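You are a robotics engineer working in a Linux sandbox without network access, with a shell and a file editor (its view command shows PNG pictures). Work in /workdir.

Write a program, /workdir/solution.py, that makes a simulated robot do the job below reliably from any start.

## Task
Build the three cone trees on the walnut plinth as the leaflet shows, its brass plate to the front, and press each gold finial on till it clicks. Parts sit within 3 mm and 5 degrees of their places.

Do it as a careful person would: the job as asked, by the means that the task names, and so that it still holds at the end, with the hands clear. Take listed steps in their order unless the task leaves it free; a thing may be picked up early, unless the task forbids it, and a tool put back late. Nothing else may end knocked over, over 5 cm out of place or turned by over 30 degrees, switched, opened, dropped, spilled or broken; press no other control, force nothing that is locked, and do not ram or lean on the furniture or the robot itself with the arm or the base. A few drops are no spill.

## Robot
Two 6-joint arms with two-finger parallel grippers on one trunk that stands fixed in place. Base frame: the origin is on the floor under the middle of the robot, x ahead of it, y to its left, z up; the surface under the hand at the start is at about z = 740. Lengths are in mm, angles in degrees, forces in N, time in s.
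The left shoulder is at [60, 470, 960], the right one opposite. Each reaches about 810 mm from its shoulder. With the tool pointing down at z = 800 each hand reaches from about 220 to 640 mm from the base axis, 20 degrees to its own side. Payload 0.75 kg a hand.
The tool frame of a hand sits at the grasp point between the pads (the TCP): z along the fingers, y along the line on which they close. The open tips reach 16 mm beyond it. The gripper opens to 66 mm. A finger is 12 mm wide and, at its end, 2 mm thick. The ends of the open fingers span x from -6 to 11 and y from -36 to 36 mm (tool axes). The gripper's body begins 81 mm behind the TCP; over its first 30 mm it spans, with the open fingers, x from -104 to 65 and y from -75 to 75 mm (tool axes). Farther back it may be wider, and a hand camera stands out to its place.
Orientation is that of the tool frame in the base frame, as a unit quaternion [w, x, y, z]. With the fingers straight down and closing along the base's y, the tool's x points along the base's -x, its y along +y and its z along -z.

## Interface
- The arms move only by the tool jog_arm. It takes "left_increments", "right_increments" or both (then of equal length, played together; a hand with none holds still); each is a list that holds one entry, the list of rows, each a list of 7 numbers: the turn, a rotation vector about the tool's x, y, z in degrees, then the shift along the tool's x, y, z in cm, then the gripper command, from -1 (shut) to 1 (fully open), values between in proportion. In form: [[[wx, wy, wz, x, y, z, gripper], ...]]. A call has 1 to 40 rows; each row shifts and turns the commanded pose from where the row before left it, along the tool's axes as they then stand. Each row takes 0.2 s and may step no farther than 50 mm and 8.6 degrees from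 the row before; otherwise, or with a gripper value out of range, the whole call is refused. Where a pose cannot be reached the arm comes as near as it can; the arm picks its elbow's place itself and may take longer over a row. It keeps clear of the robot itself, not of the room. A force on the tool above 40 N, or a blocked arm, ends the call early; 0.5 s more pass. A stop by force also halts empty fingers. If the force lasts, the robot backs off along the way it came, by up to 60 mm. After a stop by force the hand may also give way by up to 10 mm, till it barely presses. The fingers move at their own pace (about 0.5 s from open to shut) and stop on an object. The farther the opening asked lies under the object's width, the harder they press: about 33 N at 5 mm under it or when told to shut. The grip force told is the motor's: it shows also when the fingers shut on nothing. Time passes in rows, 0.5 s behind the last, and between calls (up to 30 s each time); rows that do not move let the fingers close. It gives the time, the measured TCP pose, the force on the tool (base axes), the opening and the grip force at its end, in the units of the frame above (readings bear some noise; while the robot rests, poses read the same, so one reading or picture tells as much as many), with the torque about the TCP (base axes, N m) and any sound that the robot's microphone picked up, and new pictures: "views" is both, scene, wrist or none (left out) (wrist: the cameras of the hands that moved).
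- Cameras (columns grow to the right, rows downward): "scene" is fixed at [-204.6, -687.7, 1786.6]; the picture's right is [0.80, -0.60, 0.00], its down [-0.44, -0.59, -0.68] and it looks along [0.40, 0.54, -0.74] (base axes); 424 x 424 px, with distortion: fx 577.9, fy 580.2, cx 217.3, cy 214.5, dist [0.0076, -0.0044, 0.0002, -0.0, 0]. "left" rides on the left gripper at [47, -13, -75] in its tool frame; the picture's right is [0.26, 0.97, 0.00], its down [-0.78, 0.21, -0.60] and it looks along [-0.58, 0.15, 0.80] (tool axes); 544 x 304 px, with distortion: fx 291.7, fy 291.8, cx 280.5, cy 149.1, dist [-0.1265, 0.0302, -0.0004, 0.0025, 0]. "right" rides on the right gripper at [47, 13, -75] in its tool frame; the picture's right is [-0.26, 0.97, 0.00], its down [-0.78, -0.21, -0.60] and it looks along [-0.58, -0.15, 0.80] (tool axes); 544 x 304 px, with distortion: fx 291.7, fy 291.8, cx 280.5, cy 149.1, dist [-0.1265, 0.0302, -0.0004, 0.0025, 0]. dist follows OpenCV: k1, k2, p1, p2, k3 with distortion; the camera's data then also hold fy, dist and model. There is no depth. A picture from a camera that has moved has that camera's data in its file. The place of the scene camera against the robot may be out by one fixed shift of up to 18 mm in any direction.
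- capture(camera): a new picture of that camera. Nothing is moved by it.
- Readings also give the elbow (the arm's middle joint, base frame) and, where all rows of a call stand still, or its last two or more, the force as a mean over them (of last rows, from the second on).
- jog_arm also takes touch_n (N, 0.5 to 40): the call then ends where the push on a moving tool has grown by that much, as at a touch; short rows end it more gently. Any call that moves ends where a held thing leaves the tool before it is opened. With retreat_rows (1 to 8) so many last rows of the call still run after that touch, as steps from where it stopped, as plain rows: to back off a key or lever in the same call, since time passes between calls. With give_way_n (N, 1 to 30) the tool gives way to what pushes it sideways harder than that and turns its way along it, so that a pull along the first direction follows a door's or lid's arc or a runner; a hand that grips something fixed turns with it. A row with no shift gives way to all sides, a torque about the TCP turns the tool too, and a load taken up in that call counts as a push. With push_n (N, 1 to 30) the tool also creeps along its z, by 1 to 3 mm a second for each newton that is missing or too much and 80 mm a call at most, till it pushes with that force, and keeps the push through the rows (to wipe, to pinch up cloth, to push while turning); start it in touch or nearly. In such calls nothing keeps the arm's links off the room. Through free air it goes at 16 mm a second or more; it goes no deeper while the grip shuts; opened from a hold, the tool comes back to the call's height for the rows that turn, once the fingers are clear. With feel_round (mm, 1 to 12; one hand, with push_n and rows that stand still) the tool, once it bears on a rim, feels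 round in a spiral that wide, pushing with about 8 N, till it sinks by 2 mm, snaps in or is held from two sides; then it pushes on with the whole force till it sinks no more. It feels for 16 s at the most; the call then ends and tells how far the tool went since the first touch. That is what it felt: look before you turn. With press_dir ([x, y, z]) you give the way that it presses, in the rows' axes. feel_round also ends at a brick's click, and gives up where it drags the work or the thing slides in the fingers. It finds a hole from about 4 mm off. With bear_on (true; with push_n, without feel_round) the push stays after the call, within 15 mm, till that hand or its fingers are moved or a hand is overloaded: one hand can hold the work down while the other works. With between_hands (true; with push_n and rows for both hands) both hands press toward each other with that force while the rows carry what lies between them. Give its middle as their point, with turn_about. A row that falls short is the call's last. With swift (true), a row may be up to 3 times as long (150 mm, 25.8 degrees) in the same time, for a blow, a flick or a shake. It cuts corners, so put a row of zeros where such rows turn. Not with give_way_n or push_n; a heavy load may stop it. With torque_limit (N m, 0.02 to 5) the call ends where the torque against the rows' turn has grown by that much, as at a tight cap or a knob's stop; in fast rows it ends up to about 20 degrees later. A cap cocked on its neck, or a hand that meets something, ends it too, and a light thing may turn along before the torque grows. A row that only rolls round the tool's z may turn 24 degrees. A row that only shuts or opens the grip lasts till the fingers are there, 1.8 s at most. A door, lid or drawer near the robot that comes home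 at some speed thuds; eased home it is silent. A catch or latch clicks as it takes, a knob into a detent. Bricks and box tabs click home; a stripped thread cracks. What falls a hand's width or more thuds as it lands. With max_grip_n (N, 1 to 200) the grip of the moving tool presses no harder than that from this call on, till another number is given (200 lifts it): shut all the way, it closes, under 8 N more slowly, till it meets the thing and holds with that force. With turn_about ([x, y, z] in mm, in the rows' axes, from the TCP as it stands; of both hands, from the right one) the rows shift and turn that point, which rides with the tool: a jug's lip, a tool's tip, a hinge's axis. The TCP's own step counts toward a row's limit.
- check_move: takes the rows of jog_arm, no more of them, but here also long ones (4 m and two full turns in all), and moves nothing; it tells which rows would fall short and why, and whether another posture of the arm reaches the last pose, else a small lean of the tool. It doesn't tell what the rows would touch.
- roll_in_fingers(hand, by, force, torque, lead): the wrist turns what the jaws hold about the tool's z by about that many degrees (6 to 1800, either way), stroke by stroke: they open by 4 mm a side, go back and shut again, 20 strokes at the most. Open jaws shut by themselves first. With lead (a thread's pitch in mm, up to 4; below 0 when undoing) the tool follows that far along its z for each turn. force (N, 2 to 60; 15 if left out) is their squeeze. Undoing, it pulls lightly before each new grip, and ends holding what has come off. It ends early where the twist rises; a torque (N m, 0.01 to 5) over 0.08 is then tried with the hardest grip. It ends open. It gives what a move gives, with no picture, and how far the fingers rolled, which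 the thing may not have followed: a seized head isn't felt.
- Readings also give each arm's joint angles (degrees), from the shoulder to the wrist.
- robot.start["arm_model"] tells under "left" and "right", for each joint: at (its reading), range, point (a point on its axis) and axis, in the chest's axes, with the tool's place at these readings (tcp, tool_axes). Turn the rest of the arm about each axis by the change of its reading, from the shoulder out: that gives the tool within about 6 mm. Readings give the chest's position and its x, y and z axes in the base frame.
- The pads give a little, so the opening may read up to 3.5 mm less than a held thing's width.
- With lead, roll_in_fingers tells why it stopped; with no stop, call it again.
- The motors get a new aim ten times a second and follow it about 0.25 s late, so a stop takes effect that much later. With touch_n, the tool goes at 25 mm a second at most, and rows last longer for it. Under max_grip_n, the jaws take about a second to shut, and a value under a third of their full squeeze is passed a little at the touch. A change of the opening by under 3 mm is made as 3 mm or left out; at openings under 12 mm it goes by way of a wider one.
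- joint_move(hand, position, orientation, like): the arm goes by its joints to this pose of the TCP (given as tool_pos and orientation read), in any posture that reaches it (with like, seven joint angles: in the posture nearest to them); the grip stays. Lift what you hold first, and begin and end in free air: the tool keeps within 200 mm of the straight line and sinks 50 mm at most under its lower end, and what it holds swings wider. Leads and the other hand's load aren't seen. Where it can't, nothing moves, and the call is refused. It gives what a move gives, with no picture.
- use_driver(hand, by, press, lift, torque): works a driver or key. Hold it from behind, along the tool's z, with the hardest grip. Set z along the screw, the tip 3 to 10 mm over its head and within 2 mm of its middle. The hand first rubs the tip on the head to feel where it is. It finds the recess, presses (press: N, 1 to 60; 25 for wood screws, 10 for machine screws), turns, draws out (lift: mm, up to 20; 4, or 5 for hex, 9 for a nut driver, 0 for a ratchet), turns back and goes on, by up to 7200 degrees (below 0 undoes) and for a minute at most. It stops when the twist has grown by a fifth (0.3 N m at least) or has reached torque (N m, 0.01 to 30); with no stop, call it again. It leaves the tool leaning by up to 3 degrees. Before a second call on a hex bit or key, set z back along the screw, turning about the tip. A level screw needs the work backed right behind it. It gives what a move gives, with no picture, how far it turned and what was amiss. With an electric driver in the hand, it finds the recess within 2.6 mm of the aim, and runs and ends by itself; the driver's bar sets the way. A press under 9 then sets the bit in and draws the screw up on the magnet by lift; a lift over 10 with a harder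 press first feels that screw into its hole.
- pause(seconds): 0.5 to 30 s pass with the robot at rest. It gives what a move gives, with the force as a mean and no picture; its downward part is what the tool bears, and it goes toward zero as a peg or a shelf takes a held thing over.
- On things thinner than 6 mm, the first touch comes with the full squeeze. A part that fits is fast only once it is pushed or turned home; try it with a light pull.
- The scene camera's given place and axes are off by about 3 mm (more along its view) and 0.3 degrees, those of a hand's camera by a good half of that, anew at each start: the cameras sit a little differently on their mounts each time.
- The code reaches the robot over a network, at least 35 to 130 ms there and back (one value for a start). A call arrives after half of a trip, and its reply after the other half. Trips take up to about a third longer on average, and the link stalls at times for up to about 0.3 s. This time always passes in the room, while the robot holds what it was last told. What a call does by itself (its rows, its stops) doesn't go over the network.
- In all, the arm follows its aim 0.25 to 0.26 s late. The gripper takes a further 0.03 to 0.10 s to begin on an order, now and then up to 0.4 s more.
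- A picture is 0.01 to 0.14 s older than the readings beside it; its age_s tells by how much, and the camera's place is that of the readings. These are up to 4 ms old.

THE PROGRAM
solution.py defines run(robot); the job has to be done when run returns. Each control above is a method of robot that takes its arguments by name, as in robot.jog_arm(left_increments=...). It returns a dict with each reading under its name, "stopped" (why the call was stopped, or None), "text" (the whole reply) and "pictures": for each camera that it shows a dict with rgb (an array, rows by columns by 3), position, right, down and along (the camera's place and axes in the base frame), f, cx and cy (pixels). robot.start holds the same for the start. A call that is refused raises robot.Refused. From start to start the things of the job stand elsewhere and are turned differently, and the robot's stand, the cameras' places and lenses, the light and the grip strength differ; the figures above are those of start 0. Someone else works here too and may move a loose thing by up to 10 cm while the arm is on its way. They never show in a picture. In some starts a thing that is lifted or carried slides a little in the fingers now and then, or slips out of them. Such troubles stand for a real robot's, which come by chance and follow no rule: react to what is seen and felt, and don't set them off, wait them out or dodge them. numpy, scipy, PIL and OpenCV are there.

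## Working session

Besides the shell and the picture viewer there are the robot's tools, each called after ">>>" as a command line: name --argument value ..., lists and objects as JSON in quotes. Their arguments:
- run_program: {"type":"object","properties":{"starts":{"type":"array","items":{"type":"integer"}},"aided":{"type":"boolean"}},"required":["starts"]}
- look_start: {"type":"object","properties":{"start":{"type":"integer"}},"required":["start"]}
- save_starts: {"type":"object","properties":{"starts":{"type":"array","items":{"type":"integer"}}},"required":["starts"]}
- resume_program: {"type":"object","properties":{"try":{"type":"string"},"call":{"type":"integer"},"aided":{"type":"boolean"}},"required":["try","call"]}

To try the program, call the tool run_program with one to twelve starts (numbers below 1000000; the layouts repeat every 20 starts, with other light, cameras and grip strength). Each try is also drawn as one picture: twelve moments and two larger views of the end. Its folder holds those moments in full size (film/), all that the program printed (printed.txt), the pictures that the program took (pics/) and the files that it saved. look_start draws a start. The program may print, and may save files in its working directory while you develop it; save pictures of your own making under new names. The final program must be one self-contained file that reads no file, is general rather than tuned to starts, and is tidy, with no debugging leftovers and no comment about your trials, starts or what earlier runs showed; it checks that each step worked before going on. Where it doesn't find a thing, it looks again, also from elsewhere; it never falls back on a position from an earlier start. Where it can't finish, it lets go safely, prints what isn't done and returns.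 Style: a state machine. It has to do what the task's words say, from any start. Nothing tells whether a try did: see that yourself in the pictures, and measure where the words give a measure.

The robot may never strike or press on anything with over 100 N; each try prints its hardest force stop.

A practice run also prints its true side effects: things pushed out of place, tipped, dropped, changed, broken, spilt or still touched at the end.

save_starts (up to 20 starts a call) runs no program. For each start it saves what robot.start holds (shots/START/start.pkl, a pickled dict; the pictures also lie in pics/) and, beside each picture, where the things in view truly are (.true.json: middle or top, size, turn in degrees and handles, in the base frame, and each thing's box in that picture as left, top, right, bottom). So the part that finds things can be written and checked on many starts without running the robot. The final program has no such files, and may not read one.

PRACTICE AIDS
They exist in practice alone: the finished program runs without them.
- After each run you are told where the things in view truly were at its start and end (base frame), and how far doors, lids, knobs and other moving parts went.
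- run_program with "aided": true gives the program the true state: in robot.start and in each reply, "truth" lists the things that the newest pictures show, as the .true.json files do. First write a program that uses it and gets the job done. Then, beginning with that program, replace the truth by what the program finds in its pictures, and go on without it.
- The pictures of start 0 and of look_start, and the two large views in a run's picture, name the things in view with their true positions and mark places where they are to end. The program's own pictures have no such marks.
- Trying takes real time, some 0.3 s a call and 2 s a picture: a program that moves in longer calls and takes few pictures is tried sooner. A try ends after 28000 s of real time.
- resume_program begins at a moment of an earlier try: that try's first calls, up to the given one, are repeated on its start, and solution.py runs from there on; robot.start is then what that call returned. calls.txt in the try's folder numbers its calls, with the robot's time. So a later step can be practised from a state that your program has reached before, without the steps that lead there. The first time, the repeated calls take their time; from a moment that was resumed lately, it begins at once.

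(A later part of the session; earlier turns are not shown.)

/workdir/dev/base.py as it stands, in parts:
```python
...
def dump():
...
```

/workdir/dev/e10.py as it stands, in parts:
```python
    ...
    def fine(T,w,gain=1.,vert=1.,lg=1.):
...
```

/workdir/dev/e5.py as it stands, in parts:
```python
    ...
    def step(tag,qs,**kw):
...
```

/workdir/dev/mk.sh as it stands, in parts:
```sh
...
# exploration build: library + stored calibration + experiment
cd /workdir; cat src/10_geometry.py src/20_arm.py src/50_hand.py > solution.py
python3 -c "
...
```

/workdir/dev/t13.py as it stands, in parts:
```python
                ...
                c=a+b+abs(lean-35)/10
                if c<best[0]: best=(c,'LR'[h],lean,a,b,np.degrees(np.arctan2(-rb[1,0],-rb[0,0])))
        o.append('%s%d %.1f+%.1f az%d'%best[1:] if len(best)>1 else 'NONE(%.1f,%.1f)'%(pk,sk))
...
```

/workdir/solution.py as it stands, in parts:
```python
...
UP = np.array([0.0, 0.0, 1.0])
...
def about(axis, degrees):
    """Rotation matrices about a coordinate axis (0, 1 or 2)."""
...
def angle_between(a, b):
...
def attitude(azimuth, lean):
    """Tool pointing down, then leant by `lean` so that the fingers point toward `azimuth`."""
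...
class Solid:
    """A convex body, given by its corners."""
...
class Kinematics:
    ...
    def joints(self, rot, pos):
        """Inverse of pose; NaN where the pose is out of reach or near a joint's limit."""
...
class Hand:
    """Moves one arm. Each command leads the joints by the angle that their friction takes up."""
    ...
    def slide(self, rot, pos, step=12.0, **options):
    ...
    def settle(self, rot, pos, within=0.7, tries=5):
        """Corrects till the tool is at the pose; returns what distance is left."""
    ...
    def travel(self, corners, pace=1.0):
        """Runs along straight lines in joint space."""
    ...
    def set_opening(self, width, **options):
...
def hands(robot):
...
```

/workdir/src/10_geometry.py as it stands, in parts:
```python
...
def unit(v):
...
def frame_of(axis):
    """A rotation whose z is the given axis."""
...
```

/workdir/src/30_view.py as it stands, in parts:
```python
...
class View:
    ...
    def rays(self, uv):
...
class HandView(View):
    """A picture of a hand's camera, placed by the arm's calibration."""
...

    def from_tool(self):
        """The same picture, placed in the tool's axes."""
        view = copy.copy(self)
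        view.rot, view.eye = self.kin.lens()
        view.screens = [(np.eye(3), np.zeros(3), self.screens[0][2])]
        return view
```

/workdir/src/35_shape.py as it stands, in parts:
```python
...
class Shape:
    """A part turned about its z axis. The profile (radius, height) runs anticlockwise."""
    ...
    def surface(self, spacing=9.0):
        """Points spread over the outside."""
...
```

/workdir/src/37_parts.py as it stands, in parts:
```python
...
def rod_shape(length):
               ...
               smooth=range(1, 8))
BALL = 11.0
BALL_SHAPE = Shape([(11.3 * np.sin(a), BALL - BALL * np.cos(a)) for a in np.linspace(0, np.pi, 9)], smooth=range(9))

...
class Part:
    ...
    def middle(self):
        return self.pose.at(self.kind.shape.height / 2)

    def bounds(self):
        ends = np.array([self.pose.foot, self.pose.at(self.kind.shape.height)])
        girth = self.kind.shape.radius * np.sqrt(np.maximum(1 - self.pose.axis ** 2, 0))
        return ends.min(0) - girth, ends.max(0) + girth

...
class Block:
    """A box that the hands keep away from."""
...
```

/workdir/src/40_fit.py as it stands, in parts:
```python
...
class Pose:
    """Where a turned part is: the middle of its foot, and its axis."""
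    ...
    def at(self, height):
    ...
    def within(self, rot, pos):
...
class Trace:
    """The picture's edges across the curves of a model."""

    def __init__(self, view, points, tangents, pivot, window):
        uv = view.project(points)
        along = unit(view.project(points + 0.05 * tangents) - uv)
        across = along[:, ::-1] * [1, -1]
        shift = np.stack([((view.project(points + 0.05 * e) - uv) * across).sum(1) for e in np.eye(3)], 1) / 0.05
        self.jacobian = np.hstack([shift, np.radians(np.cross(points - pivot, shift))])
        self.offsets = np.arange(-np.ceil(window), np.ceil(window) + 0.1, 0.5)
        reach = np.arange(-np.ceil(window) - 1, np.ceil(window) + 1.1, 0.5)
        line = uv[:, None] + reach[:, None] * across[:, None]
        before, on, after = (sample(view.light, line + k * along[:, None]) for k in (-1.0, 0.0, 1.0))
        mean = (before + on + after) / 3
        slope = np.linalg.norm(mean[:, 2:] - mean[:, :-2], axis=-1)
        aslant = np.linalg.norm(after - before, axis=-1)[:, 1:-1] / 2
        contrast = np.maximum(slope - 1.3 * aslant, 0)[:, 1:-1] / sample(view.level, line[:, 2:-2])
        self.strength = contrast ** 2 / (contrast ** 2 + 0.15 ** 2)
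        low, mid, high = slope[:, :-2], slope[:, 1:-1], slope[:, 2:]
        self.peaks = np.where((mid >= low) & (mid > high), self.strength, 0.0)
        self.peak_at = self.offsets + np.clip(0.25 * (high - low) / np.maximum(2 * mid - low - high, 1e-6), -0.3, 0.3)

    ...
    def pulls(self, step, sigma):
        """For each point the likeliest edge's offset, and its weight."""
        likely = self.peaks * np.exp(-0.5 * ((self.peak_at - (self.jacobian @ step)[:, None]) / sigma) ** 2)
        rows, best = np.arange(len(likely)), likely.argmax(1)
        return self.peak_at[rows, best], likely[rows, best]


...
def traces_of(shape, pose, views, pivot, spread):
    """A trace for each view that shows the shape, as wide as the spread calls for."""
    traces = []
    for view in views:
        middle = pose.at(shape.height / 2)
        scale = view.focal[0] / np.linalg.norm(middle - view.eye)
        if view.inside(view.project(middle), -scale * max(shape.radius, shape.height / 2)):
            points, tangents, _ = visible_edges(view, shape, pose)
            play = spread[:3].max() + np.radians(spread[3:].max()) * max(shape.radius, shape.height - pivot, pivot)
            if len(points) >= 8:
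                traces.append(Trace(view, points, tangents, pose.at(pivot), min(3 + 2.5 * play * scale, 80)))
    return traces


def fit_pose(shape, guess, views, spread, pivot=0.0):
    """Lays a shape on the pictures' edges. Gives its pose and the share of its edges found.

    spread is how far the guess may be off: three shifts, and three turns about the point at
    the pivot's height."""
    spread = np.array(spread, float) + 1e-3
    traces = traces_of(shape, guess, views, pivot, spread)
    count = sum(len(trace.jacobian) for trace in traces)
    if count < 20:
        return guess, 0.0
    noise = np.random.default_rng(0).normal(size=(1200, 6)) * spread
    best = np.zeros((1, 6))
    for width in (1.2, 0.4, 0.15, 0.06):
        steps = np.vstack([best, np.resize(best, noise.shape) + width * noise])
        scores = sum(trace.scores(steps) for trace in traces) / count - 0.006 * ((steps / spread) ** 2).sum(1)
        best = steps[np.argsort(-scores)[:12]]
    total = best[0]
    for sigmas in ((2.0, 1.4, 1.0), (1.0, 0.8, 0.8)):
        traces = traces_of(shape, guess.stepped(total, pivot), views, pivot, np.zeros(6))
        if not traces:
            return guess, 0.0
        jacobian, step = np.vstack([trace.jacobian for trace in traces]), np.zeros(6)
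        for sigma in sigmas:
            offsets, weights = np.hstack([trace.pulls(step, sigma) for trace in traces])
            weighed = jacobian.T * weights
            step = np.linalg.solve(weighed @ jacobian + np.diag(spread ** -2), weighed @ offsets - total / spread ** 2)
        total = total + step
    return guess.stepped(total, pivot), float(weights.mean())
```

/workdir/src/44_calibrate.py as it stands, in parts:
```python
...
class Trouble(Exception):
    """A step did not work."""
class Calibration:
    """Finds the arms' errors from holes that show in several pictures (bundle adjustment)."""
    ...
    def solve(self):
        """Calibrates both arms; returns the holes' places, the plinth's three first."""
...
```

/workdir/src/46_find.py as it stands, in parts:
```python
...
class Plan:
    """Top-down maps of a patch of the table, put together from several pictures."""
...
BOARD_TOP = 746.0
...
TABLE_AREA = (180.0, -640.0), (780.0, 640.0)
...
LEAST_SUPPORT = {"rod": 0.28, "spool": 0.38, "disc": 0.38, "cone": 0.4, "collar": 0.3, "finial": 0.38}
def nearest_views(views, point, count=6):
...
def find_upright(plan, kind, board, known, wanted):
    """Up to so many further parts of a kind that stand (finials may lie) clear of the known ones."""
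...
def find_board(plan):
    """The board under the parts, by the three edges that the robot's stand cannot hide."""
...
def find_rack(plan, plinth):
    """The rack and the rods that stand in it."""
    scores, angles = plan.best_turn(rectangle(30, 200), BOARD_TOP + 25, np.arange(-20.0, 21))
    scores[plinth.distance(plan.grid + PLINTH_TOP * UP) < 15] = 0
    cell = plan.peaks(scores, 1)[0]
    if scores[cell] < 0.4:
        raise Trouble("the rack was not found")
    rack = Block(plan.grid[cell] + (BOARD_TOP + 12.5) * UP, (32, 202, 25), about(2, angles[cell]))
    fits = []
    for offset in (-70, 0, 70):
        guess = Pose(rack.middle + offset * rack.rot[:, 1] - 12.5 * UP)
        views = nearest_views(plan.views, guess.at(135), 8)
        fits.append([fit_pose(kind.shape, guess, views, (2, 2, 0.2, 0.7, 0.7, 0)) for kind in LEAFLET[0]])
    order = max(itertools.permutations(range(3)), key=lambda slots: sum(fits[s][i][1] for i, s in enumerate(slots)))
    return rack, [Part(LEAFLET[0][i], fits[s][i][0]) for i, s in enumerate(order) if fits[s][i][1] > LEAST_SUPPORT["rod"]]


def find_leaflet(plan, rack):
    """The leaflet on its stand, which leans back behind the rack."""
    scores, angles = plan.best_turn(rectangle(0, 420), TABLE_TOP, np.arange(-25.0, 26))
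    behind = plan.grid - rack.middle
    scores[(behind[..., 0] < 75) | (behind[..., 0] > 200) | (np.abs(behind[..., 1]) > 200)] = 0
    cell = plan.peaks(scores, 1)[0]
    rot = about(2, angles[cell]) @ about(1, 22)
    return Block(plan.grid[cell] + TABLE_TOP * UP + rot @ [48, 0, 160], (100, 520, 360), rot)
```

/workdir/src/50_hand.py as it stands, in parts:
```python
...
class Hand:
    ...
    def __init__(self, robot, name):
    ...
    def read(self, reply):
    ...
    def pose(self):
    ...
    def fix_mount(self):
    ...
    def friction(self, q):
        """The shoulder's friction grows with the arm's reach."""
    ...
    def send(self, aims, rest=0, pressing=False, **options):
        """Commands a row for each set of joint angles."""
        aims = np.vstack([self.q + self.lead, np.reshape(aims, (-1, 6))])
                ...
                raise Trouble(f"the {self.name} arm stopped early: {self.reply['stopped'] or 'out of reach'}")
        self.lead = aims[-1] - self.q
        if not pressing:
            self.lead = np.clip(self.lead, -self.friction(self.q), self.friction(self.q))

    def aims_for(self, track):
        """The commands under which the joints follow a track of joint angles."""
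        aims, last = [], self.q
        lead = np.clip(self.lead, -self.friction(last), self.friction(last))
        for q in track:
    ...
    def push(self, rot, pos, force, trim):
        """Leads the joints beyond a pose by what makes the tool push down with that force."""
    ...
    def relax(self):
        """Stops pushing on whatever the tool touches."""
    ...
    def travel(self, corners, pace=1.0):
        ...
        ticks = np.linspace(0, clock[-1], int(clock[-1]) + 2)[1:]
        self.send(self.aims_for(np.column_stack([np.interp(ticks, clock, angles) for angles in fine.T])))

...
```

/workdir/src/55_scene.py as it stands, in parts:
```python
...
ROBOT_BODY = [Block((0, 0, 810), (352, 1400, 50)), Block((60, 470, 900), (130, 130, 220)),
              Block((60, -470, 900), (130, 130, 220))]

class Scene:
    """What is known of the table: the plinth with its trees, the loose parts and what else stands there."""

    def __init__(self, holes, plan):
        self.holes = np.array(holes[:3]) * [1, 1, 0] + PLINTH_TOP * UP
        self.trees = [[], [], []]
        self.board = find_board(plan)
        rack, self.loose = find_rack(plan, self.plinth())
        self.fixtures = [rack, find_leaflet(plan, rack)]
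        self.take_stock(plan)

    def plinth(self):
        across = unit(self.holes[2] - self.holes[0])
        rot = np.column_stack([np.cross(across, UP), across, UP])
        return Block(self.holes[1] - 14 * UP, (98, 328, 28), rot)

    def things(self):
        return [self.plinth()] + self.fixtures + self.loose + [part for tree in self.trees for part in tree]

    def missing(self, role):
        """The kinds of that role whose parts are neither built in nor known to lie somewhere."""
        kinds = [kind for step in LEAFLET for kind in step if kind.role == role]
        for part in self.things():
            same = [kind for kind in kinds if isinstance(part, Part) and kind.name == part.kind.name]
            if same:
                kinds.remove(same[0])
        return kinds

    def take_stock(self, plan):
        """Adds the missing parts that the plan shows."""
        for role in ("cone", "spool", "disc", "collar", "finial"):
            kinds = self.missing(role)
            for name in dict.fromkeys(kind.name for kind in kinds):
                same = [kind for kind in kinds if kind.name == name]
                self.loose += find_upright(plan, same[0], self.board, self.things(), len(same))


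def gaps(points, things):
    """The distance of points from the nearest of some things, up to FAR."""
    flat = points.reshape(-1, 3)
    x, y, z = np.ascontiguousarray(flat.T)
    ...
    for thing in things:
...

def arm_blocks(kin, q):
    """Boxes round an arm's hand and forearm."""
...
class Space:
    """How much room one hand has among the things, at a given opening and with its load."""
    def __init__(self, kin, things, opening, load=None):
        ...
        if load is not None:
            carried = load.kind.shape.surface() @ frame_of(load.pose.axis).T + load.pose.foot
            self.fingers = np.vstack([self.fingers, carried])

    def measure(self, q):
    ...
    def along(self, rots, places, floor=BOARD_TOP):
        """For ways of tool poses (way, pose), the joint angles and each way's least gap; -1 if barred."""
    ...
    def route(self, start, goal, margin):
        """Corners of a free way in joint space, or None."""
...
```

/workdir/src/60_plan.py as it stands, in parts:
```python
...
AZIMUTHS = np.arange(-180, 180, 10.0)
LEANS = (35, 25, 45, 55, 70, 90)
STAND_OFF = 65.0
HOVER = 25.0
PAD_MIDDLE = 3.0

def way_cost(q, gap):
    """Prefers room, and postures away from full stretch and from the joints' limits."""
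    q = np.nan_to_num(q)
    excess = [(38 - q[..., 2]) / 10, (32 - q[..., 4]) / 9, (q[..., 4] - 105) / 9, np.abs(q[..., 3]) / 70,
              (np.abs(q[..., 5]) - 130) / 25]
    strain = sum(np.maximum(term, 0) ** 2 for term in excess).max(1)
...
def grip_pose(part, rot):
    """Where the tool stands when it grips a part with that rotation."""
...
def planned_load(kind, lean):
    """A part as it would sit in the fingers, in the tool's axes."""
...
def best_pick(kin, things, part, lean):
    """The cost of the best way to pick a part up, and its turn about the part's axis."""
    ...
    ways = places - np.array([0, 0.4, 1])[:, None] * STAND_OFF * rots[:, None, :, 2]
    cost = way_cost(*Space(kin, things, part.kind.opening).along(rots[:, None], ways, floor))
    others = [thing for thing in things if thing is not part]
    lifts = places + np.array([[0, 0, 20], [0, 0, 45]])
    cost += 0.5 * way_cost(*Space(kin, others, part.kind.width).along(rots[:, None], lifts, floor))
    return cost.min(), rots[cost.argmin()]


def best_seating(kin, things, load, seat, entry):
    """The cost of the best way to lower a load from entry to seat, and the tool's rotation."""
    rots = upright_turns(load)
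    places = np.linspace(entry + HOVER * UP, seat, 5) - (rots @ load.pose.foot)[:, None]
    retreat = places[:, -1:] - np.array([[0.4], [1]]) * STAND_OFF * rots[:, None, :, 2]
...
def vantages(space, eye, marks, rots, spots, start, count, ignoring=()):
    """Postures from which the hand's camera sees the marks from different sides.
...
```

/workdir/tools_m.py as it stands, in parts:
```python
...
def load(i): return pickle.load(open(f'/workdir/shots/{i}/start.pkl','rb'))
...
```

```bash
cd /workdir && python3 - <<'E'
import re
def sub(f,a,b,n=1):
    s=open(f).read(); assert s.count(a)>=1,(f,a); open(f,'w').write(s.replace(a,b) if n==0 else s.replace(a,b,n))
f='src/40_fit.py'
sub(f,"def __init__(self, view, points, tangents, pivot, window):","def __init__(self, view, points, tangents, pivot, axis, window):")
sub(f,"""        self.jacobian = np.hstack([shift, np.radians(np.cross(points - pivot, shift))])
""","""        self.jacobian = np.hstack([shift, np.radians(np.cross(points - pivot, shift))])
        self.swelling = (unit(np.cross(axis, np.cross(points - pivot, axis))) * shift).sum(1, keepdims=True)
""")
sub(f,"""        likely = self.peaks * np.exp(-0.5 * ((self.peak_at - (self.jacobian @ step)[:, None]) / sigma) ** 2)
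""","""        likely = self.peaks * np.exp(-0.5 * ((self.peak_at - (self.jacobian @ step[:6])[:, None]) / sigma) ** 2)
""")
sub(f,"traces.append(Trace(view, points, tangents, pose.at(pivot), min(3 + 2.5 * play * scale, 80)))","traces.append(Trace(view, points, tangents, pose.at(pivot), pose.axis, min(3 + 2.5 * play * scale, 80)))")
sub(f,"""        jacobian, step = np.vstack([trace.jacobian for trace in traces]), np.zeros(6)
""","""        jacobian, step = np.vstack([np.hstack([trace.jacobian, trace.swelling]) for trace in traces]), np.zeros(7)
""")
sub(f,"""            step = np.linalg.solve(weighed @ jacobian + np.diag(spread ** -2), weighed @ offsets - total / spread ** 2)
        total = total + step
""","""            step = np.linalg.solve(weighed @ jacobian + np.diag(firmness), weighed @ offsets - firmness * [*total, 0])
        total = total + step[:6]
""")
sub(f,"""    total = best[0]
""","""    total, firmness = best[0], np.append(spread, 0.15) ** -2
""")
sub(f,"""    the pivot's height.\"\"\"""","""    the pivot's height. Edges may all show a little outside or inside the shape.\"\"\"""")
f='src/30_view.py'
sub(f,"""    def from_tool(self):""","""    def past(self, solid):
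        \"\"\"The same picture, with a body in the fingers that hides what lies behind it.\"\"\"
        view = copy.copy(self)
        view.screens = self.screens + [(*self.tool, [solid])]
        return view

    def from_tool(self):""")
sub(f,"view.screens = [(np.eye(3), np.zeros(3), self.screens[0][2])]","view.screens = [(np.eye(3), np.zeros(3), solids) for _, _, solids in self.screens]")
f='src/37_parts.py'
sub(f,"""BALL = 11.0
""","""HOLE = Shape([(0, 0), (5.4, 0), (0, 0.01)])
TENON = Shape([(0, 0), (3.1, 0), (3.1, 9.8), (2.1, 11), (0, 11)], smooth=(1, 2))
ROD_TOP = rod_shape(60)
BALL = 11.0
""")
sub(f,"""    def bounds(self):
        ends =""","""    def surface(self):
        return self.kind.shape.surface() @ frame_of(self.pose.axis).T + self.pose.foot

    def bounds(self):
        ends =""")
sub(f,"""        return self.pose.at(self.kind.shape.height / 2)
""","""        return self.pose.at(self.kind.shape.height / 2)

    def top(self):
        return self.pose.at(self.kind.shape.height)
""")
sub(f,"ends = np.array([self.pose.foot, self.pose.at(self.kind.shape.height)])","ends = np.array([self.pose.foot, self.top()])")
f='src/55_scene.py'
sub(f,"""            carried = load.kind.shape.surface() @ frame_of(load.pose.axis).T + load.pose.foot
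            self.fingers = np.vstack([self.fingers, carried])
""","""            self.fingers = np.vstack([self.fingers, load.surface()])
""")
f='src/50_hand.py'
sub(f,"""        self.lead = aims[-1] - self.q
        if not pressing:
            self.lead = np.clip(self.lead, -self.friction(self.q), self.friction(self.q))
""","""        self.lead = aims[-1] - self.q
        if not pressing:
            self.make_up()

    def make_up(self):
        \"\"\"Has the next command make up for what the joints lag beyond their friction.\"\"\"
        self.lead = np.clip(self.lead, -self.friction(self.q), self.friction(self.q))
""")
sub(f,"for angles in fine.T])))","for angles in fine.T])), rest=1)")
f='src/60_plan.py'
sub(f,"np.abs(q[..., 3]) / 70,","np.abs(q[..., 3]) / 45,")
sub(f,"(np.abs(q[..., 5]) - 130) / 25]","(np.abs(q[..., 5]) - 60) / 50]")
sub(f,"""    cost = way_cost(*Space(kin, things, part.kind.opening).along(rots[:, None], ways, floor))
    others = [thing for thing in things if thing is not part]
    lifts = places + np.array([[0, 0, 20], [0, 0, 45]])
    cost += 0.5 * way_cost(*Space(kin, others, part.kind.width).along(rots[:, None], lifts, floor))
""","""    others = [thing for thing in things if thing is not part]
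    q, gap = Space(kin, others, part.kind.opening).along(rots[:, None], ways, floor)
    own = Space(kin, [part], part.kind.opening).along(rots[:, None], ways, floor)[1]
    lifts = places + np.array([[0, 0, 20], [0, 0, LIFT]])
    lifting = Space(kin, others, part.kind.width).along(rots[:, None], lifts, floor)[1]
    cost = way_cost(q, np.where(own > 1.5, np.minimum(gap, lifting), -1))
""")
sub(f,"HOVER = 25.0\n","HOVER = 17.0\nLIFT = 45.0\n")
E
sed -i 's/np.degrees(np.arctan2(-rb\[1,0\],-rb\[0,0\]))/np.degrees(np.arctan2(-rb[0,1],rb[1,1]))/' dev/t13.py; python3 dev/t13.py
```

```text
21 [ 412.84 -109.28  774.  ]
   rod     R35 1.7+2.4 az-40 | R35 0.1+1.7 az10 | R35 1.9+0.9 az20
   spool   R35 3.0+2.4 az110 | NONE(6.8,1.4) | R35 1.1+0.9 az20
   disc    NONE(1.1,2.2) | L45 2.2+1.2 az-20 | R35 0.4+0.6 az29
   cone    R25 2.6+0.2 az20 | R25 0.2+0.0 az49 | R25 1.1+0.0 az49
   collar  NONE(0.0,2.0) | L35 2.2+0.1 az-59 | L35 3.7+0.4 az-70
   finial  R25 3.4+0.0 az40 | R55 0.1+2.5 az-40 | R90 3.5+5.1 az-20
   3.4s
23 [460.1   -9.79 774.  ]
   rod     R45 1.7+2.3 az-49 | L35 0.0+0.4 az-70 | R45 2.2+1.1 az29
   spool   L45 3.7+1.2 az-29 | L35 0.7+3.0 az-29 | L35 1.8+1.2 az-10
   disc    L45 3.0+0.9 az-29 | L35 0.9+0.4 az-29 | L35 3.2+1.0 az-10
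   cone    R25 1.6+0.0 az40 | R35 0.8+0.0 az49 | R45 2.8+0.4 az70
   collar  L55 5.3+2.3 az-20 | L35 2.0+0.1 az-49 | L35 2.9+0.7 az-20
   finial  R25 2.8+0.0 az40 | R25 0.7+0.0 az49 | R45 0.7+0.0 az49
   2.3s
27 [362.85  91.69 774.  ]
   rod     L35 1.9+1.0 az-90 | L35 1.4+1.9 az10 | L35 1.3+2.7 az-130
   spool   L35 4.0+1.0 az-29 | L45 0.2+2.7 az-150 | L35 0.0+2.6 az-119
   disc    L35 3.5+0.8 az-29 | L35 2.3+1.7 az-10 | L35 4.1+2.4 az-110
   cone    L35 0.0+0.4 az-80 | R35 1.1+0.0 az59 | L35 0.0+1.2 az-70
   collar  L35 2.7+0.9 az-20 | L35 4.7+1.0 az-80 | L25 1.7+1.9 az-70
   finial  R45 0.6+1.6 az29 | R35 3.4+0.0 az59 | R45 4.4+3.0 az70
   3.5s
28 [353.52 -14.41 774.  ]
   rod     L35 1.5+0.1 az-70 | R35 0.0+1.3 az20 | R35 1.9+0.7 az20
   spool   R35 1.7+2.2 az-20 | R35 2.5+3.9 az20 | NONE(inf,0.7)
   disc    L35 3.0+0.5 az-29 | L35 1.9+0.8 az-29 | L35 3.8+1.7 az-90
   cone    R25 2.3+0.1 az40 | R25 0.4+0.0 az59 | R35 2.7+0.0 az59
   collar  L35 3.9+0.9 az-20 | L35 2.9+0.5 az-40 | L35 2.7+1.3 az-20
   finial  R25 2.1+0.0 az49 | R35 4.5+0.0 az59 | R45 0.2+0.6 az49
   3.1s
29 [405.49  92.07 774.  ]
   rod     L35 1.6+0.8 az-80 | L35 1.0+1.6 az-10 | L35 1.0+2.4 az-119
   spool   L35 0.9+0.8 az-20 | L45 4.0+2.5 az-150 | L35 1.7+2.3 az-110
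   disc    L35 3.3+0.7 az-29 | L35 2.4+1.4 az-10 | L35 4.1+2.1 az-100
   cone    L35 0.0+0.2 az-70 | R45 1.9+0.4 az70 | L45 0.5+2.5 az-119
   collar  L35 3.7+0.7 az-20 | L35 2.2+0.8 az-70 | L35 3.1+1.6 az-70
   finial  R35 3.7+0.1 az49 | R35 3.0+0.0 az59 | R55 4.0+2.9 az80
   2.7s
33 [352.45  40.1  774.  ]
   rod     L35 1.8+0.7 az-90 | L35 1.1+1.5 az-20 | L35 1.0+2.4 az-130
   spool   R35 4.6+1.8 az110 | L35 2.5+4.2 az-20 | L35 3.3+2.4 az-119
   disc    L35 3.8+0.6 az-29 | L35 2.5+1.3 az-20 | L35 4.1+2.1 az20
   cone    R25 2.1+0.0 az49 | R25 0.2+0.0 az59 | R45 3.3+0.5 az70
   collar  L35 2.5+0.8 az-20 | L35 3.4+0.7 az-80 | L35 4.3+1.7 az-80
   finial  R25 2.8+0.0 az49 | R35 4.3+0.0 az59 | R45 1.0+0.0 az59
   3.2s
35 [400.95  41.73 774.  ]
   rod     L35 1.5+0.4 az-40 | L35 0.7+1.1 az-20 | L35 0.9+2.2 az-119
   spool   L35 1.0+0.6 az-20 | R35 1.1+3.2 az29 | L35 2.7+2.1 az-110
   disc    L35 3.1+0.6 az-20 | L35 2.0+1.0 az-20 | L35 3.9+1.9 az-80
   cone    R25 1.8+0.0 az49 | R35 1.0+0.0 az59 | R45 3.0+1.0 az70
   collar  L35 2.3+0.6 az-20 | L35 4.1+0.6 az-70 | L35 3.3+1.4 az-10
   finial  R25 3.2+0.0 az49 | R25 1.2+0.0 az59 | R45 3.7+0.0 az59
   2.9s
38 [ 404.62 -113.94  774.  ]
   rod     R35 1.8+2.5 az119 | R35 0.3+1.8 az0 | R35 2.1+1.0 az20
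   spool   R35 3.3+2.4 az110 | L45 1.6+1.3 az-29 | L35 1.6+0.7 az-80
   disc    NONE(1.4,2.2) | L45 2.2+1.1 az-29 | R35 0.5+0.8 az20
   cone    R25 2.6+0.2 az20 | R25 0.2+0.0 az49 | R25 1.3+0.0 az49
   collar  NONE(2.8,2.1) | L35 3.0+0.1 az-59 | L35 2.3+0.4 az-70
   finial  R25 1.5+0.0 az40 | R35 3.5+0.1 az49 | R35 4.2+0.0 az49
   3.3s
```

```bash
cd /workdir && cat > src/65_hold.py <<'E'


# ----------------------------------------------------------------------------- a part in the hand

IN_HAND = (0.8, 0.7, 0.8, 0.4, 0.8, 0.4)
SLID = (4.0, 0.7, 4.0, 1.0, 6.0, 1.0)
# Offsets to try at a mouth: along the camera's line of sight, which it judges worst, and across it.
PECKS = [(0, 0), (1.5, 0), (-1.5, 0), (0, 0), (0.7, 1.3), (0.7, -1.3), (-0.7, 1.3), (-0.7, -1.3), (3, 0), (-3, 0),
         (4.5, 0), (-4.5, 0)]


class Hold:
    """A part in a hand's fingers; its moves are those of the part's foot."""

    def __init__(self, hand, part):
        self.hand, self.kind = hand, part.kind
        self.rot, pos = hand.pose()
        pose = part.pose.within(self.rot, pos)
        axis = unit(pose.axis * [1, 0, 1])
        self.gripped = Pose(pose.at(self.kind.grip) * [1, 0, 1] - self.kind.grip * axis, axis)
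        self.load = Part(self.kind, self.gripped)

    def look(self):
        """A picture, in which the part's place in the fingers is measured anew."""
        view = self.hand.look()
        shape, views, pivot = self.kind.shape, [view.from_tool()], self.kind.grip
        pose, support = fit_pose(shape, self.gripped, views, IN_HAND, pivot)
        slid, better = fit_pose(shape, self.gripped, views, SLID, pivot)
        if better > support + 0.04:
            pose = self.gripped = slid
        self.load.pose, self.support = pose, max(support, better)
        return view.past(Solid(self.load.surface()))

    def pose(self):
        return self.load.pose.moved(*self.hand.pose())

    def tool_place(self, foot):
        return foot - self.rot @ self.load.pose.foot

    def move(self, foot, **options):
        self.hand.slide(self.rot, self.tool_place(foot), **options)

    def hover(self, foot):
        """Comes down onto a point in the air and corrects till it is squarely over it."""
        for above in (5, 0, 0, 0, 0, 0):
            self.move(foot + above * UP)
            miss = self.pose().foot - foot
            if np.hypot(*miss[:2]) < 0.6 and abs(miss[2]) < 1.5:
                break

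    def sink(self, start, end, step):
        """Goes down a line in steps; tells whether nothing stopped it."""
        count = int(np.ceil((start[2] - end[2]) / step))
        for foot in np.linspace(start, end, count + 1)[1:]:
            self.move(foot, step=5.0, pressing=True)
            lag = self.pose().foot[2] - foot[2]
            if lag > 3.5 + step / 4:
                return False
            if lag < step / 2:
                self.hand.make_up()
        return True

    def enter(self, mouth):
        """Pecks about a mouth till the foot passes it; gives the place at which it did."""
        for along, across in PECKS:
            spot = mouth + along * np.cross(self.rot[:, 1], UP) + across * self.rot[:, 1] * [1, 1, 0]
            self.hover(spot + 2.5 * UP)
            if self.sink(spot + 2.5 * UP, spot - 7 * UP, 2.5):
                return spot - 7 * UP
            self.move(spot + 3 * UP, pressing=True)
        raise Trouble(f"the {self.kind.name} did not go on")

    def set_down(self, start, seat):
        """Lowers the part till it bears on something; gives its height over the seat."""
        near = seat + (start - seat) * min(1, 6 / (start[2] - seat[2]))
        if self.sink(start, near, 12):
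            near = self.pose().foot
            self.sink(near, near * [1, 1, 0] + (seat[2] - 5) * UP, 2.5)
        return self.pose().foot[2] - seat[2]

    def press(self, seat):
        """Pushes straight down, harder and harder, till it clicks."""
        self.hand.heard.clear()
        trim = np.zeros(6)
        for force in np.arange(3, 31, 1.5):
            foot = seat * [1, 1, 0] + self.pose().foot[2] * UP
            self.hand.push(self.rot, self.tool_place(foot), force, trim)
            if any("snap" in sound or "click" in sound for sound in self.hand.heard):
                return True
            foot = seat * [1, 1, 0] + self.pose().foot[2] * UP
            trim += 0.6 * (self.hand.joints(self.rot, self.tool_place(foot)) - self.hand.q)
        return False
E
cat > src/70_job.py <<'E'


# ----------------------------------------------------------------------------- the job

# Poses of the right hand (azimuth, lean, x, y, z); the left hand's are their mirror images.
PARK = (0, 0, 280, -480, 1070)
SURVEY = [(10, -10, 240, -470, 1040), (0, -20, 330, -310, 1070), (-70, -10, 480, -160, 1020),
          (20, -10, 220, -130, 1040), (60, 0, 280, -140, 1070), (60, -10, 310, -210, 1070),
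          (90, -10, 300, -160, 1040), (120, -40, 350, -140, 1040), (120, 0, 460, -160, 1040),
          (90, 0, 470, -500, 1070), (110, -20, 300, -500, 1020)]
RELAY_COST = 7.0
MOST_TROUBLES = 12


def posture(kin, azimuth, lean, x, y, z):
    return kin.joints(attitude(kin.side * azimuth, lean), np.array([x, kin.side * y, z], float))


@dataclasses.dataclass
class Move:
    """A part's way: which hand picks it up with what rotation, and to which tree or spot it goes."""

    hand: Hand
    part: Part
    rot: np.ndarray
    tree: int = None
    spot: np.ndarray = None


class Job:
    """The state machine: each state is a method that returns the next."""

    def __init__(self, robot):
        self.hands = [Hand(robot, "left"), Hand(robot, "right")]
        self.scene = self.move = self.hold = None
        self.troubles = 0

    def run(self):
        state = self.calibrate
        while state is not None:
            try:
                state = state()
            except Trouble as trouble:
                print("trouble:", trouble)
                self.troubles += 1
                state = self.recover if self.troubles < MOST_TROUBLES else None

    # ------------------------------------------------------------------------- getting about

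    def obstacles(self, hand, parked=False):
        other = self.hands[hand is self.hands[0]]
        q = posture(other.kin, *PARK) if parked else other.q
        return (self.scene.things() if self.scene else []) + ROBOT_BODY + arm_blocks(other.kin, q)

    def space(self, hand):
        load = self.hold.load if self.hold and self.hold.hand is hand else None
        return Space(hand.kin, self.obstacles(hand), hand.opening, load)

    def go(self, hand, q):
        if np.abs(q - hand.q).max() < 2:
            return
        for margin in (20, 10, 4):
            corners = self.space(hand).route(hand.q, q, margin)
            if corners is not None:
                return hand.travel(corners)
        raise Trouble(f"no free way for the {hand.name} hand")

    def park(self, hand):
        self.go(hand, posture(hand.kin, *PARK))

    def tour(self, look):
        """What look gives at each hand's survey poses."""
        sights = []
        for hand in self.hands:
            self.park(hand)
        for hand in self.hands:
            for pose in SURVEY:
                self.go(hand, posture(hand.kin, *pose))
                sights.append((hand, look(hand)))
            self.park(hand)
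        return sights

    # ------------------------------------------------------------------------- states

    def calibrate(self):
        pictures = self.tour(Hand.picture)
        for hand in self.hands:
            hand.fix_mount()
        views = [HandView(picture, hand.kin, hand.opening) for hand, picture in pictures]
        holes = Calibration(views).solve()
        self.scene = Scene(holes, Plan(views, *TABLE_AREA))
        return self.choose

    def survey(self):
        self.scene.take_stock(Plan([view for _, view in self.tour(Hand.look)], *TABLE_AREA))
        return self.choose

    def choose(self):
        scene = self.scene
        step = min(len(tree) for tree in scene.trees)
        if step == len(LEAFLET):
            return self.finish
        kinds = {tree: kind for tree, kind in enumerate(LEAFLET[step]) if len(scene.trees[tree]) == step}
        parts = [part for part in scene.loose if part.kind.role == LEAFLET[step][0].role]
        pairs = [(part, tree) for part in parts for tree, kind in kinds.items() if part.kind.name == kind.name]
        if len(parts) < len(kinds):
            raise Trouble(f"a {LEAFLET[step][0].role} was not found")
        ways = list(itertools.product(self.hands, LEANS))
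        picks = {part: [best_pick(hand.kin, self.obstacles(hand, True), part, lean) for hand, lean in ways]
                 for part in parts}
        pick_costs = {part: np.array([cost for cost, _ in picks[part]]) for part in parts}
        seat_costs = {tree: np.array([
            best_seating(hand.kin, self.obstacles(hand, True), planned_load(kind, lean), *scene.way_onto(tree))[0]
            + abs(lean - LEANS[0]) / 12 for hand, lean in ways]) for tree, kind in kinds.items()}
        direct = {(part, tree): (pick_costs[part] + seat_costs[tree]).min() for part, tree in pairs}
        relayed = {(part, tree): pick_costs[part].min() + seat_costs[tree].min() + RELAY_COST for part, tree in pairs}
        costs = {pair: min(direct[pair], relayed[pair], 100) for pair in pairs}
        order = min(itertools.permutations(parts), key=lambda o: sum(costs.get(pair, 1000) for pair in zip(o, kinds)))
        part, tree = min(zip(order, kinds), key=costs.get)
        if costs[part, tree] == 100:
            raise Trouble(f"the {part.kind.name} cannot be reached")
        part.kind = kinds[tree]
        if direct[part, tree] <= relayed[part, tree]:
            way = (pick_costs[part] + seat_costs[tree]).argmin()
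            self.move = Move(ways[way][0], part, picks[part][way][1], tree=tree)
        else:
            first, second = pick_costs[part].argmin(), seat_costs[tree].argmin()
            spot = self.relay_spot(part, ways[first], ways[second])
            self.move = Move(ways[first][0], part, picks[part][first][1], spot=spot)
        return self.approach

    def relay_spot(self, part, giving, taking):
        """A free spot on the board where one hand and lean can leave a part for another."""
        (giver, giver_lean), (taker, taker_lean) = giving, taking
        board, kind = self.scene.board, part.kind
        spots = np.array([board.middle + board.rot @ [x, y, 4] for x in range(-140, 141, 40) for y in range(-280, 281, 40)])
        rims = spots[:, None] + kind.shape.radius * RING + 10 * UP
        spots = spots[(gaps(rims, self.obstacles(giver, True)).min(1) > 22)]

        def cost(spot):
            left = Part(kind, Pose(spot))
            leaving = best_seating(giver.kin, self.obstacles(giver, True), planned_load(kind, giver_lean), spot, spot)[0]
            return leaving + best_pick(taker.kin, self.obstacles(taker, True), left, taker_lean)[0]

        costs = [cost(spot) for spot in spots]
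        if min(costs, default=np.inf) == np.inf:
            raise Trouble(f"no spot to hand the {kind.name} over")
        return spots[np.argmin(costs)]

    def approach(self):
        hand, part, rot = self.move.hand, self.move.part, self.move.rot
        self.park(self.hands[hand is self.hands[0]])
        self.go(hand, hand.joints(rot, grip_pose(part, rot) - STAND_OFF * rot[:, 2]))
        hand.set_opening(part.kind.opening)
        spread = (2, 2, 0.5, 0.5, 0.5, 0) if part.pose.axis[2] > 0.5 else (2, 2, 0.5, 1, 1, 4)
        pose, support = fit_pose(part.kind.shape, part.pose, [hand.look()], spread, part.kind.grip)
        if support < LEAST_SUPPORT[part.kind.role]:
            raise Trouble(f"the {part.kind.name} is no longer where it was")
        part.pose = pose
        return self.grasp

    def grasp(self):
        hand, part, rot = self.move.hand, self.move.part, self.move.rot
        place = grip_pose(part, rot)
        hand.slide(rot, place - 10 * rot[:, 2])
        hand.slide(rot, place, step=5.0)
        hand.settle(rot, place, 1.2, 3)
        hand.set_opening(0, rest=5, max_grip_n=part.kind.force)
        if not -4.5 < hand.opening - part.kind.width < 2.5:
            raise Trouble(f"the fingers missed the {part.kind.name}")
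        self.scene.loose.remove(part)
        self.hold = Hold(hand, part)
        hand.slide(self.hold.rot, hand.pose()[1] + LIFT * UP, step=6.0)
        return self.sight if self.move.spot is None else self.leave

    def over(self, seat, entry):
        """Brings the held part upright over the entry."""
        hold, hand = self.hold, self.hold.hand
        cost, hold.rot = best_seating(hand.kin, self.obstacles(hand), hold.load, seat, entry)
        if cost == np.inf:
            raise Trouble(f"no room to put the {hold.kind.name} in its place")
        self.go(hand, hand.joints(hold.rot, hold.tool_place(entry + HOVER * UP)))

    def sight(self):
        hold, hand, tree = self.hold, self.hold.hand, self.move.tree
        shape, pose = self.scene.mark(tree)
        marks = pose.at(shape.height) + np.vstack([[0, 0, 0], 7 * RING[::8], [[0, 0, -8], [0, 0, -16]][:2 * (shape is not HOLE)] or np.zeros((0, 3))])
        eye = hold.look().from_tool()
        _, rot = best_seating(hand.kin, self.obstacles(hand), hold.load, *self.scene.way_onto(tree))
        last = hand.kin.joints(rot, self.scene.way_onto(tree)[1] + HOVER * UP - rot @ hold.load.pose.foot)
        rots = about(2, np.arange(-50, 51, 12.5)) @ rot
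        spots = (eye.eye + np.array([110, 140, 180])[:, None, None]
                 * eye.rays(np.array([(u, v) for u in np.linspace(0.15, 0.85, 6) for v in (0.2, 0.45, 0.7)]) * eye.size))
        views = []
        for q in vantages(self.space(hand), eye, marks, rots, spots.reshape(-1, 3), np.nan_to_num(last), 2,
                          self.scene.trees[tree] + [self.scene.plinth])[::-1]:
            self.go(hand, q)
            views.append(hold.look())
        self.scene.see_mark(tree, views)
        return self.mate

    def mate(self):
        hold, tree = self.hold, self.move.tree
        seat, entry = self.scene.way_onto(tree)
        self.over(seat, entry)
        hold.look()
        role = hold.kind.role
        if role in ("cone", "collar"):
            start = entry + 5 * UP
            hold.hover(start)
        else:
            start = hold.enter(entry)
        if role in ("spool", "disc"):
            start = hold.enter(start - 5.3 * UP)
        if role == "finial":
            if not hold.press(start):
                raise Trouble("the finial did not click")
        elif hold.set_down(start, seat) > 4:
            raise Trouble(f"the {hold.kind.name} did not go all the way down")
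        return self.release

    def leave(self):
        hold, spot = self.hold, self.move.spot
        hold.look()
        self.over(spot, spot)
        hold.look()
        hold.set_down(spot + HOVER * UP, spot)
        return self.release

    def release(self):
        hold, hand = self.hold, self.hold.hand
        part = Part(hold.kind, Pose(hold.pose().foot))
        hand.relax()
        hand.set_opening(hold.kind.opening, rest=3)
        self.hold = None
        (self.scene.loose if self.move.tree is None else self.scene.trees[self.move.tree]).append(part)
        rot, pos = hand.pose()
        hand.slide(rot, pos - STAND_OFF * rot[:, 2], rest=1)
        part.pose, support = fit_pose(part.kind.shape, part.pose, [hand.look()], (1.5, 1.5, 2, 2, 2, 0), part.kind.grip)
        return self.choose

    def recover(self):
        if self.hold:
            return None
        if self.move:
            hand = self.move.hand
            hand.set_opening(self.move.part.kind.opening)
        return self.survey

    def finish(self):
        for hand in self.hands:
            self.park(hand)


def run(robot):
    Job(robot).run()
E
python3 - <<'E'
def sub(f,a,b):
    s=open(f).read(); assert s.count(a)==1,(f,a); open(f,'w').write(s.replace(a,b))
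s=open('src/55_scene.py').read()
a=s.index('class Scene:'); b=s.index('def gaps(')
s=s[:a]+'''class Scene:
    """What is known of the table: the plinth with its trees, the loose parts and what else stands there."""

    def __init__(self, holes, plan):
        self.holes = np.array(holes[:3]) * [1, 1, 0] + PLINTH_TOP * UP
        across = unit(self.holes[2] - self.holes[0])
        self.plinth = Block(self.holes[1] - 14 * UP, (98, 328, 28), np.column_stack([np.cross(across, UP), across, UP]))
        self.trees = [[], [], []]
        self.board = find_board(plan)
        self.rack = find_rack(plan, self.plinth)
        self.leaflet = find_leaflet(plan, self.rack)
        self.take_stock(plan)

    def things(self):
        return [self.plinth, self.rack, self.leaflet] + self.loose + [part for tree in self.trees for part in tree]

    def missing(self, role):
        """The kinds of that role whose parts are neither built in nor known to lie somewhere."""
        kinds = [kind for step in LEAFLET for kind in step if kind.role == role]
        for part in self.things():
            same = [kind for kind in kinds if isinstance(part, Part) and kind.name == part.kind.name]
            if same:
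                kinds.remove(same[0])
        return kinds

    def take_stock(self, plan):
        """Finds the loose parts afresh."""
        self.loose = []
        self.loose += find_rods(plan, self.rack, self.missing("rod"))
        for role in ("cone", "spool", "disc", "collar", "finial"):
            kinds = self.missing(role)
            for name in dict.fromkeys(kind.name for kind in kinds):
                same = [kind for kind in kinds if kind.name == name]
                self.loose += find_upright(plan, same[0], self.board, self.things(), len(same))

    def way_onto(self, tree):
        """Where the foot of a tree's next part belongs, and where it meets the tree on its way down."""
        hole, parts = self.holes[tree], self.trees[tree]
        seat = hole + LEAFLET[len(parts)][tree].seat * UP
        return seat, parts[0].top() if parts else hole

    def mark(self, tree):
        """The shape and pose of what a tree's next part has to meet."""
        parts = self.trees[tree]
        if not parts:
            return HOLE, Pose(self.holes[tree])
        shape = TENON if len(parts) > 3 else ROD_TOP
        return shape, Pose(parts[0].top() - shape.height * parts[0].pose.axis, parts[0].pose.axis)

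    def see_mark(self, tree, views):
        """Measures a tree's mark in close views."""
        parts = self.trees[tree]
        shape, guess = self.mark(tree)
        spread = (2.5, 2.5, 0.8) + (0, 0, 0) if shape is HOLE else (2.5, 2.5, 0.8, 0.8, 0.8, 0)
        pose, support = fit_pose(shape, guess, views, spread, shape.height)
        if support < 0.3:
            raise Trouble("the tree was not seen")
        if parts:
            top = pose.at(shape.height)
            axis = unit(top - self.holes[tree] + 11 * UP)
            parts[0].pose = Pose(top - parts[0].kind.shape.height * axis, axis)
        else:
            self.holes[tree] = pose.foot


'''+s[b:]
open('src/55_scene.py','w').write(s)
s=open('src/46_find.py').read()
a=s.index('    rack = Block(plan.grid[cell]'); b=s.index('def find_leaflet')
s=s[:a]+'''    return Block(plan.grid[cell] + (BOARD_TOP + 12.5) * UP, (32, 202, 25), about(2, angles[cell]))


def find_rods(plan, rack, kinds):
    """Those of the rods that stand in the rack."""
    fits = []
    for offset in (-70, 0, 70):
        guess = Pose(rack.middle + offset * rack.rot[:, 1] - 12.5 * UP)
        views = nearest_views(plan.views, guess.at(135), 8)
        fits.append([fit_pose(kind.shape, guess, views, (2, 2, 0.2, 0.7, 0.7, 0)) for kind in kinds])
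    orders = itertools.permutations(range(3), len(kinds))
    order = max(orders, key=lambda slots: sum(fits[s][i][1] for i, s in enumerate(slots)))
    return [Part(kinds[i], fits[s][i][0]) for i, s in enumerate(order) if fits[s][i][1] > LEAST_SUPPORT["rod"]]


'''+s[b:]
s=s.replace('"""The rack and the rods that stand in it."""','"""The rack in which the rods come."""')
open('src/46_find.py','w').write(s)
sub('src/60_plan.py','LEANS = (35, 25, 45, 55, 70, 90)','LEANS = (35, 25, 45, 55, 70, 90, 10)')
sub('src/60_plan.py','places = np.linspace(entry + HOVER * UP, seat, 5)','places = np.linspace(entry + HOVER * UP, seat + 2 * UP, 5)')
E
cat > dev/wrap.py <<'E'


# ===== development wrapper (not part of the final program)
import pickle, time, traceback, sys
np.set_printoptions(precision=1, suppress=True, linewidth=170)
LOGF = None
def log(*a): print(*a, file=LOGF, flush=True)
class Recorder:
    def __init__(s, robot):
        s.robot, s.start, s.Refused, s.n, s.t = robot, robot.start, robot.Refused, 0, 0
        s.f = open('tape.pkl', 'wb'); pickle.dump(dict(robot.start), s.f); s.truth = []
    def __getattr__(s, name):
        def call(**k):
            r = getattr(s.robot, name)(**k); s.n += 1; s.t = r.get('t', s.t)
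            pickle.dump((name, k, dict(r)), s.f); s.f.flush()
            if name == 'capture': s.truth = r.get('truth') or []
            odd = [l for l in r['text'].split('\n') if l.startswith('heard') or 'reach' in l]
            if r.get('stopped') or odd: log('      !!', s.n, r.get('stopped'), odd)
            return r
        return call
DEV = {}
def wrap(owner, name, after=None, before=None):
    fn = getattr(owner, name) if not isinstance(owner, dict) else owner[name]
    def w(*a, **k):
        if before: before(*a, **k)
        r = fn(*a, **k)
        if after: after(r, *a, **k)
        return r
    w.__name__ = name
    if isinstance(owner, dict): owner[name] = w
    else: setattr(owner, name, w)
def tilt(p): return angle_between(p.axis, UP)
def near_truth(name, P):
    T = [t for t in DEV['rec'].truth if name.split()[-1] in t['name']]
    if not T: return ''
    t = min(T, key=lambda t: np.linalg.norm(np.array(t['centre']) - P)); return f"T{t['centre']} {t['tilt']}"
def instrument():
    rec = lambda: DEV['rec']
    for n in [n for n in ('calibrate survey choose approach grasp sight mate leave release recover finish inspect check regrip').split() if hasattr(Job, n)]:
        wrap(Job, n, before=lambda j, n=n: log(f'[{rec().n} t{rec().t:.0f} c{time.process_time():.0f}] {n}'))
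    def chosen(r, j):
        m = j.move
        if r.__name__ == 'approach': log('   ==', m.hand.name, m.part.kind.name, m.part.pose.foot, 'tilt %.0f' % tilt(m.part.pose), '->', m.tree, m.spot, 'lean %.0f' % angle_between(-m.rot[:, 2], m.part.pose.axis), 'q', m.hand.kin.joints(m.rot, grip_pose(m.part, m.rot)))
    wrap(Job, 'choose', after=chosen)
    def stock(r, s, plan): log('   stock', len(s.loose), [(p.kind.name.split()[0][:5], *p.pose.foot.round().astype(int).tolist(), round(tilt(p.pose))) for p in s.loose], 'holes', s.holes.ravel())
    wrap(Scene, 'take_stock', after=stock)
    def fitted(r, shape, guess, views, spread, pivot=0.0):
        who = sys._getframe(2).f_code.co_name
        if who in ('resting_pose', 'find_rods', '<listcomp>', 'look'): return
        log('   fit', who, 'd', r[0].at(pivot) - guess.at(pivot), 'foot', r[0].foot, 'tilt %.1f sup %.2f' % (tilt(r[0]), r[1]), near_truth(DEV['job'].move.part.kind.name, r[0].foot) if DEV['job'].move else '')
    wrap(globals(), 'fit_pose', after=fitted)
    def looked(r, h):
        p = h.load.pose; log('   held', rec().n, p.at(h.kind.grip), 'lean %.1f side %.1f sup %.2f' % (np.degrees(np.arctan2(-p.axis[0], -p.axis[2])), np.degrees(p.axis[1]), h.support), 'open', h.hand.opening, 'mid', h.pose().at(h.kind.shape.height / 2), near_truth(h.kind.name, h.pose().foot))
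    wrap(Hold, 'look', after=looked)
    def held(r, h, hand, part): log('   grip', h.gripped.at(h.kind.grip), 'lean %.1f' % np.degrees(np.arctan2(-h.gripped.axis[0], -h.gripped.axis[2])), 'open', hand.opening, 'y off %.1f' % part.pose.within(*hand.pose()).at(h.kind.grip)[1])
    wrap(Hold, '__init__', after=held)
    def moved(r, h, foot, **k): DEV.setdefault('mv', []).append((foot[2], h.pose().foot - foot))
    wrap(Hold, 'move', after=moved)
    def flush(tag):
        def f(r, h, *a, **k): log('     ', tag, rec().n, r if r is not None else '', ' '.join('%.0f:(%.1f %.1f %.1f)' % (z, *e) for z, e in DEV.pop('mv', [])))
        return f
    wrap(Hold, 'hover', after=flush('hover')); wrap(Hold, 'sink', after=flush('sink'))
    def pushed(r, hand, rot, pos, force, trim): log('      push', force, 'z %.1f' % hand.pose()[1][2], hand.pose()[1] - pos, np.array(hand.reply[hand.name + '_force']), hand.opening)
    wrap(Hand, 'push', after=pushed)
    def travelled(r, hand, corners, *a, **k):
        if DEV['job'].scene: log('      go', hand.name, len(corners), hand.q, 'miss', hand.pose()[1] - hand.kin.pose(corners[-1])[1])
    wrap(Hand, 'travel', after=travelled)
    wrap(Trouble, '__init__', before=lambda s, *a: log('   TROUBLE', rec().n, *a))
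    wrap(Job, '__init__', before=lambda j, r: DEV.update(job=j))
real_run = run
def run(robot):
    global LOGF
    LOGF = open('log.txt', 'w'); DEV['rec'] = Recorder(robot); instrument()
    try: real_run(DEV['rec'])
    except Exception:
        log(traceback.format_exc()); print(traceback.format_exc()[-600:])
    s = DEV['job'].scene
    print('built', [len(t) for t in s.trees] if s else None, 'calls', DEV['rec'].n, 'cpu %.0f' % time.process_time())
E
cat > build.sh <<'E'
#!/bin/bash
cd /workdir; cat src/*.py > solution.py; [ "$1" = final ] || cat dev/wrap.py >> solution.py; python3 -m py_compile solution.py && python3 -m pyflakes solution.py 2>/dev/null | head
E
chmod +x build.sh; ./build.sh
```

```text
(no output)
```

>>> run_program --starts '[23]' --aided true

```text
start 23: the program ran to its end; ended at 144 s after 97 calls; force stops 0; side effects: tr rod1 is still touched; picture: runs/018_start23/film.png
truly, at the start (base frame, mm): medium rod middle [590.0, -80.0, 832.0], turned -90.0 degrees; wooden spool middle [598.0, 172.0, 763.0], turned 2.0 degrees; medium disc middle [340.0, 235.0, 756.0], turned -90.0 degrees; striped tree cone middle [455.0, -265.0, 796.0], turned -90.0 degrees; daisy collar middle [555.0, 360.0, 756.0], turned -90.0 degrees; long rod middle [590.0, 60.0, 842.0], turned -90.0 degrees; wooden spool middle [373.0, 168.0, 763.0], turned 89.0 degrees; large disc middle [606.0, 250.0, 756.0], turned 75.0 degrees; paisley tree cone middle [578.0, -285.0, 806.0], turned 120.0 degrees; daisy collar middle [466.0, 390.0, 756.0], turned -45.0 degrees; short rod middle [590.0, -10.0, 822.0], turned -90.0 degrees; wooden spool middle [504.0, 193.0, 763.0], turned 157.0 degrees; small disc middle [473.0, 267.0, 756.0],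 turned -73.0 degrees; brocade tree cone middle [364.0, -281.0, 786.0], turned -2.0 degrees; daisy collar middle [369.0, 333.0, 756.0], turned -2.0 degrees; gold finial middle [545.0, -380.0, 761.0], turned -90.0 degrees
truly, at the end (base frame, mm): medium rod middle [590.0, -80.0, 832.0], turned -90.0 degrees; wooden spool middle [598.0, 172.0, 763.0], turned 2.0 degrees; medium disc middle [340.0, 235.0, 756.0], turned -90.0 degrees; striped tree cone middle [455.0, -265.0, 796.0], turned -90.0 degrees; daisy collar middle [555.0, 360.0, 756.0], turned -90.0 degrees; long rod middle [459.0, -16.0, 854.0], turned -98.0 degrees; wooden spool middle [373.0, 168.0, 763.0], turned 89.0 degrees; large disc middle [606.0, 250.0, 756.0], turned 75.0 degrees; paisley tree cone middle [578.0, -285.0, 806.0], turned 120.0 degrees; daisy collar middle [466.0, 390.0, 756.0], turned -45.0 degrees; short rod middle [590.0, -10.0, 822.0], turned -90.0 degrees; wooden spool middle [504.0, 193.0, 763.0], turned 157.0 degrees; small disc middle [473.0, 267.0, 756.0], turned -73.0 degrees; brocade tree cone middle [364.0, -281.0, 786.0], turned -2.0 degrees; daisy collar middle [369.0, 333.0, 756.0], turned -2.0 degrees; gold finial middle [545.0, -380.0, 761.0], turned -90.0 degrees
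trouble: the long rod did not go all the way down
built [0, 0, 0] calls 97 cpu 17
```

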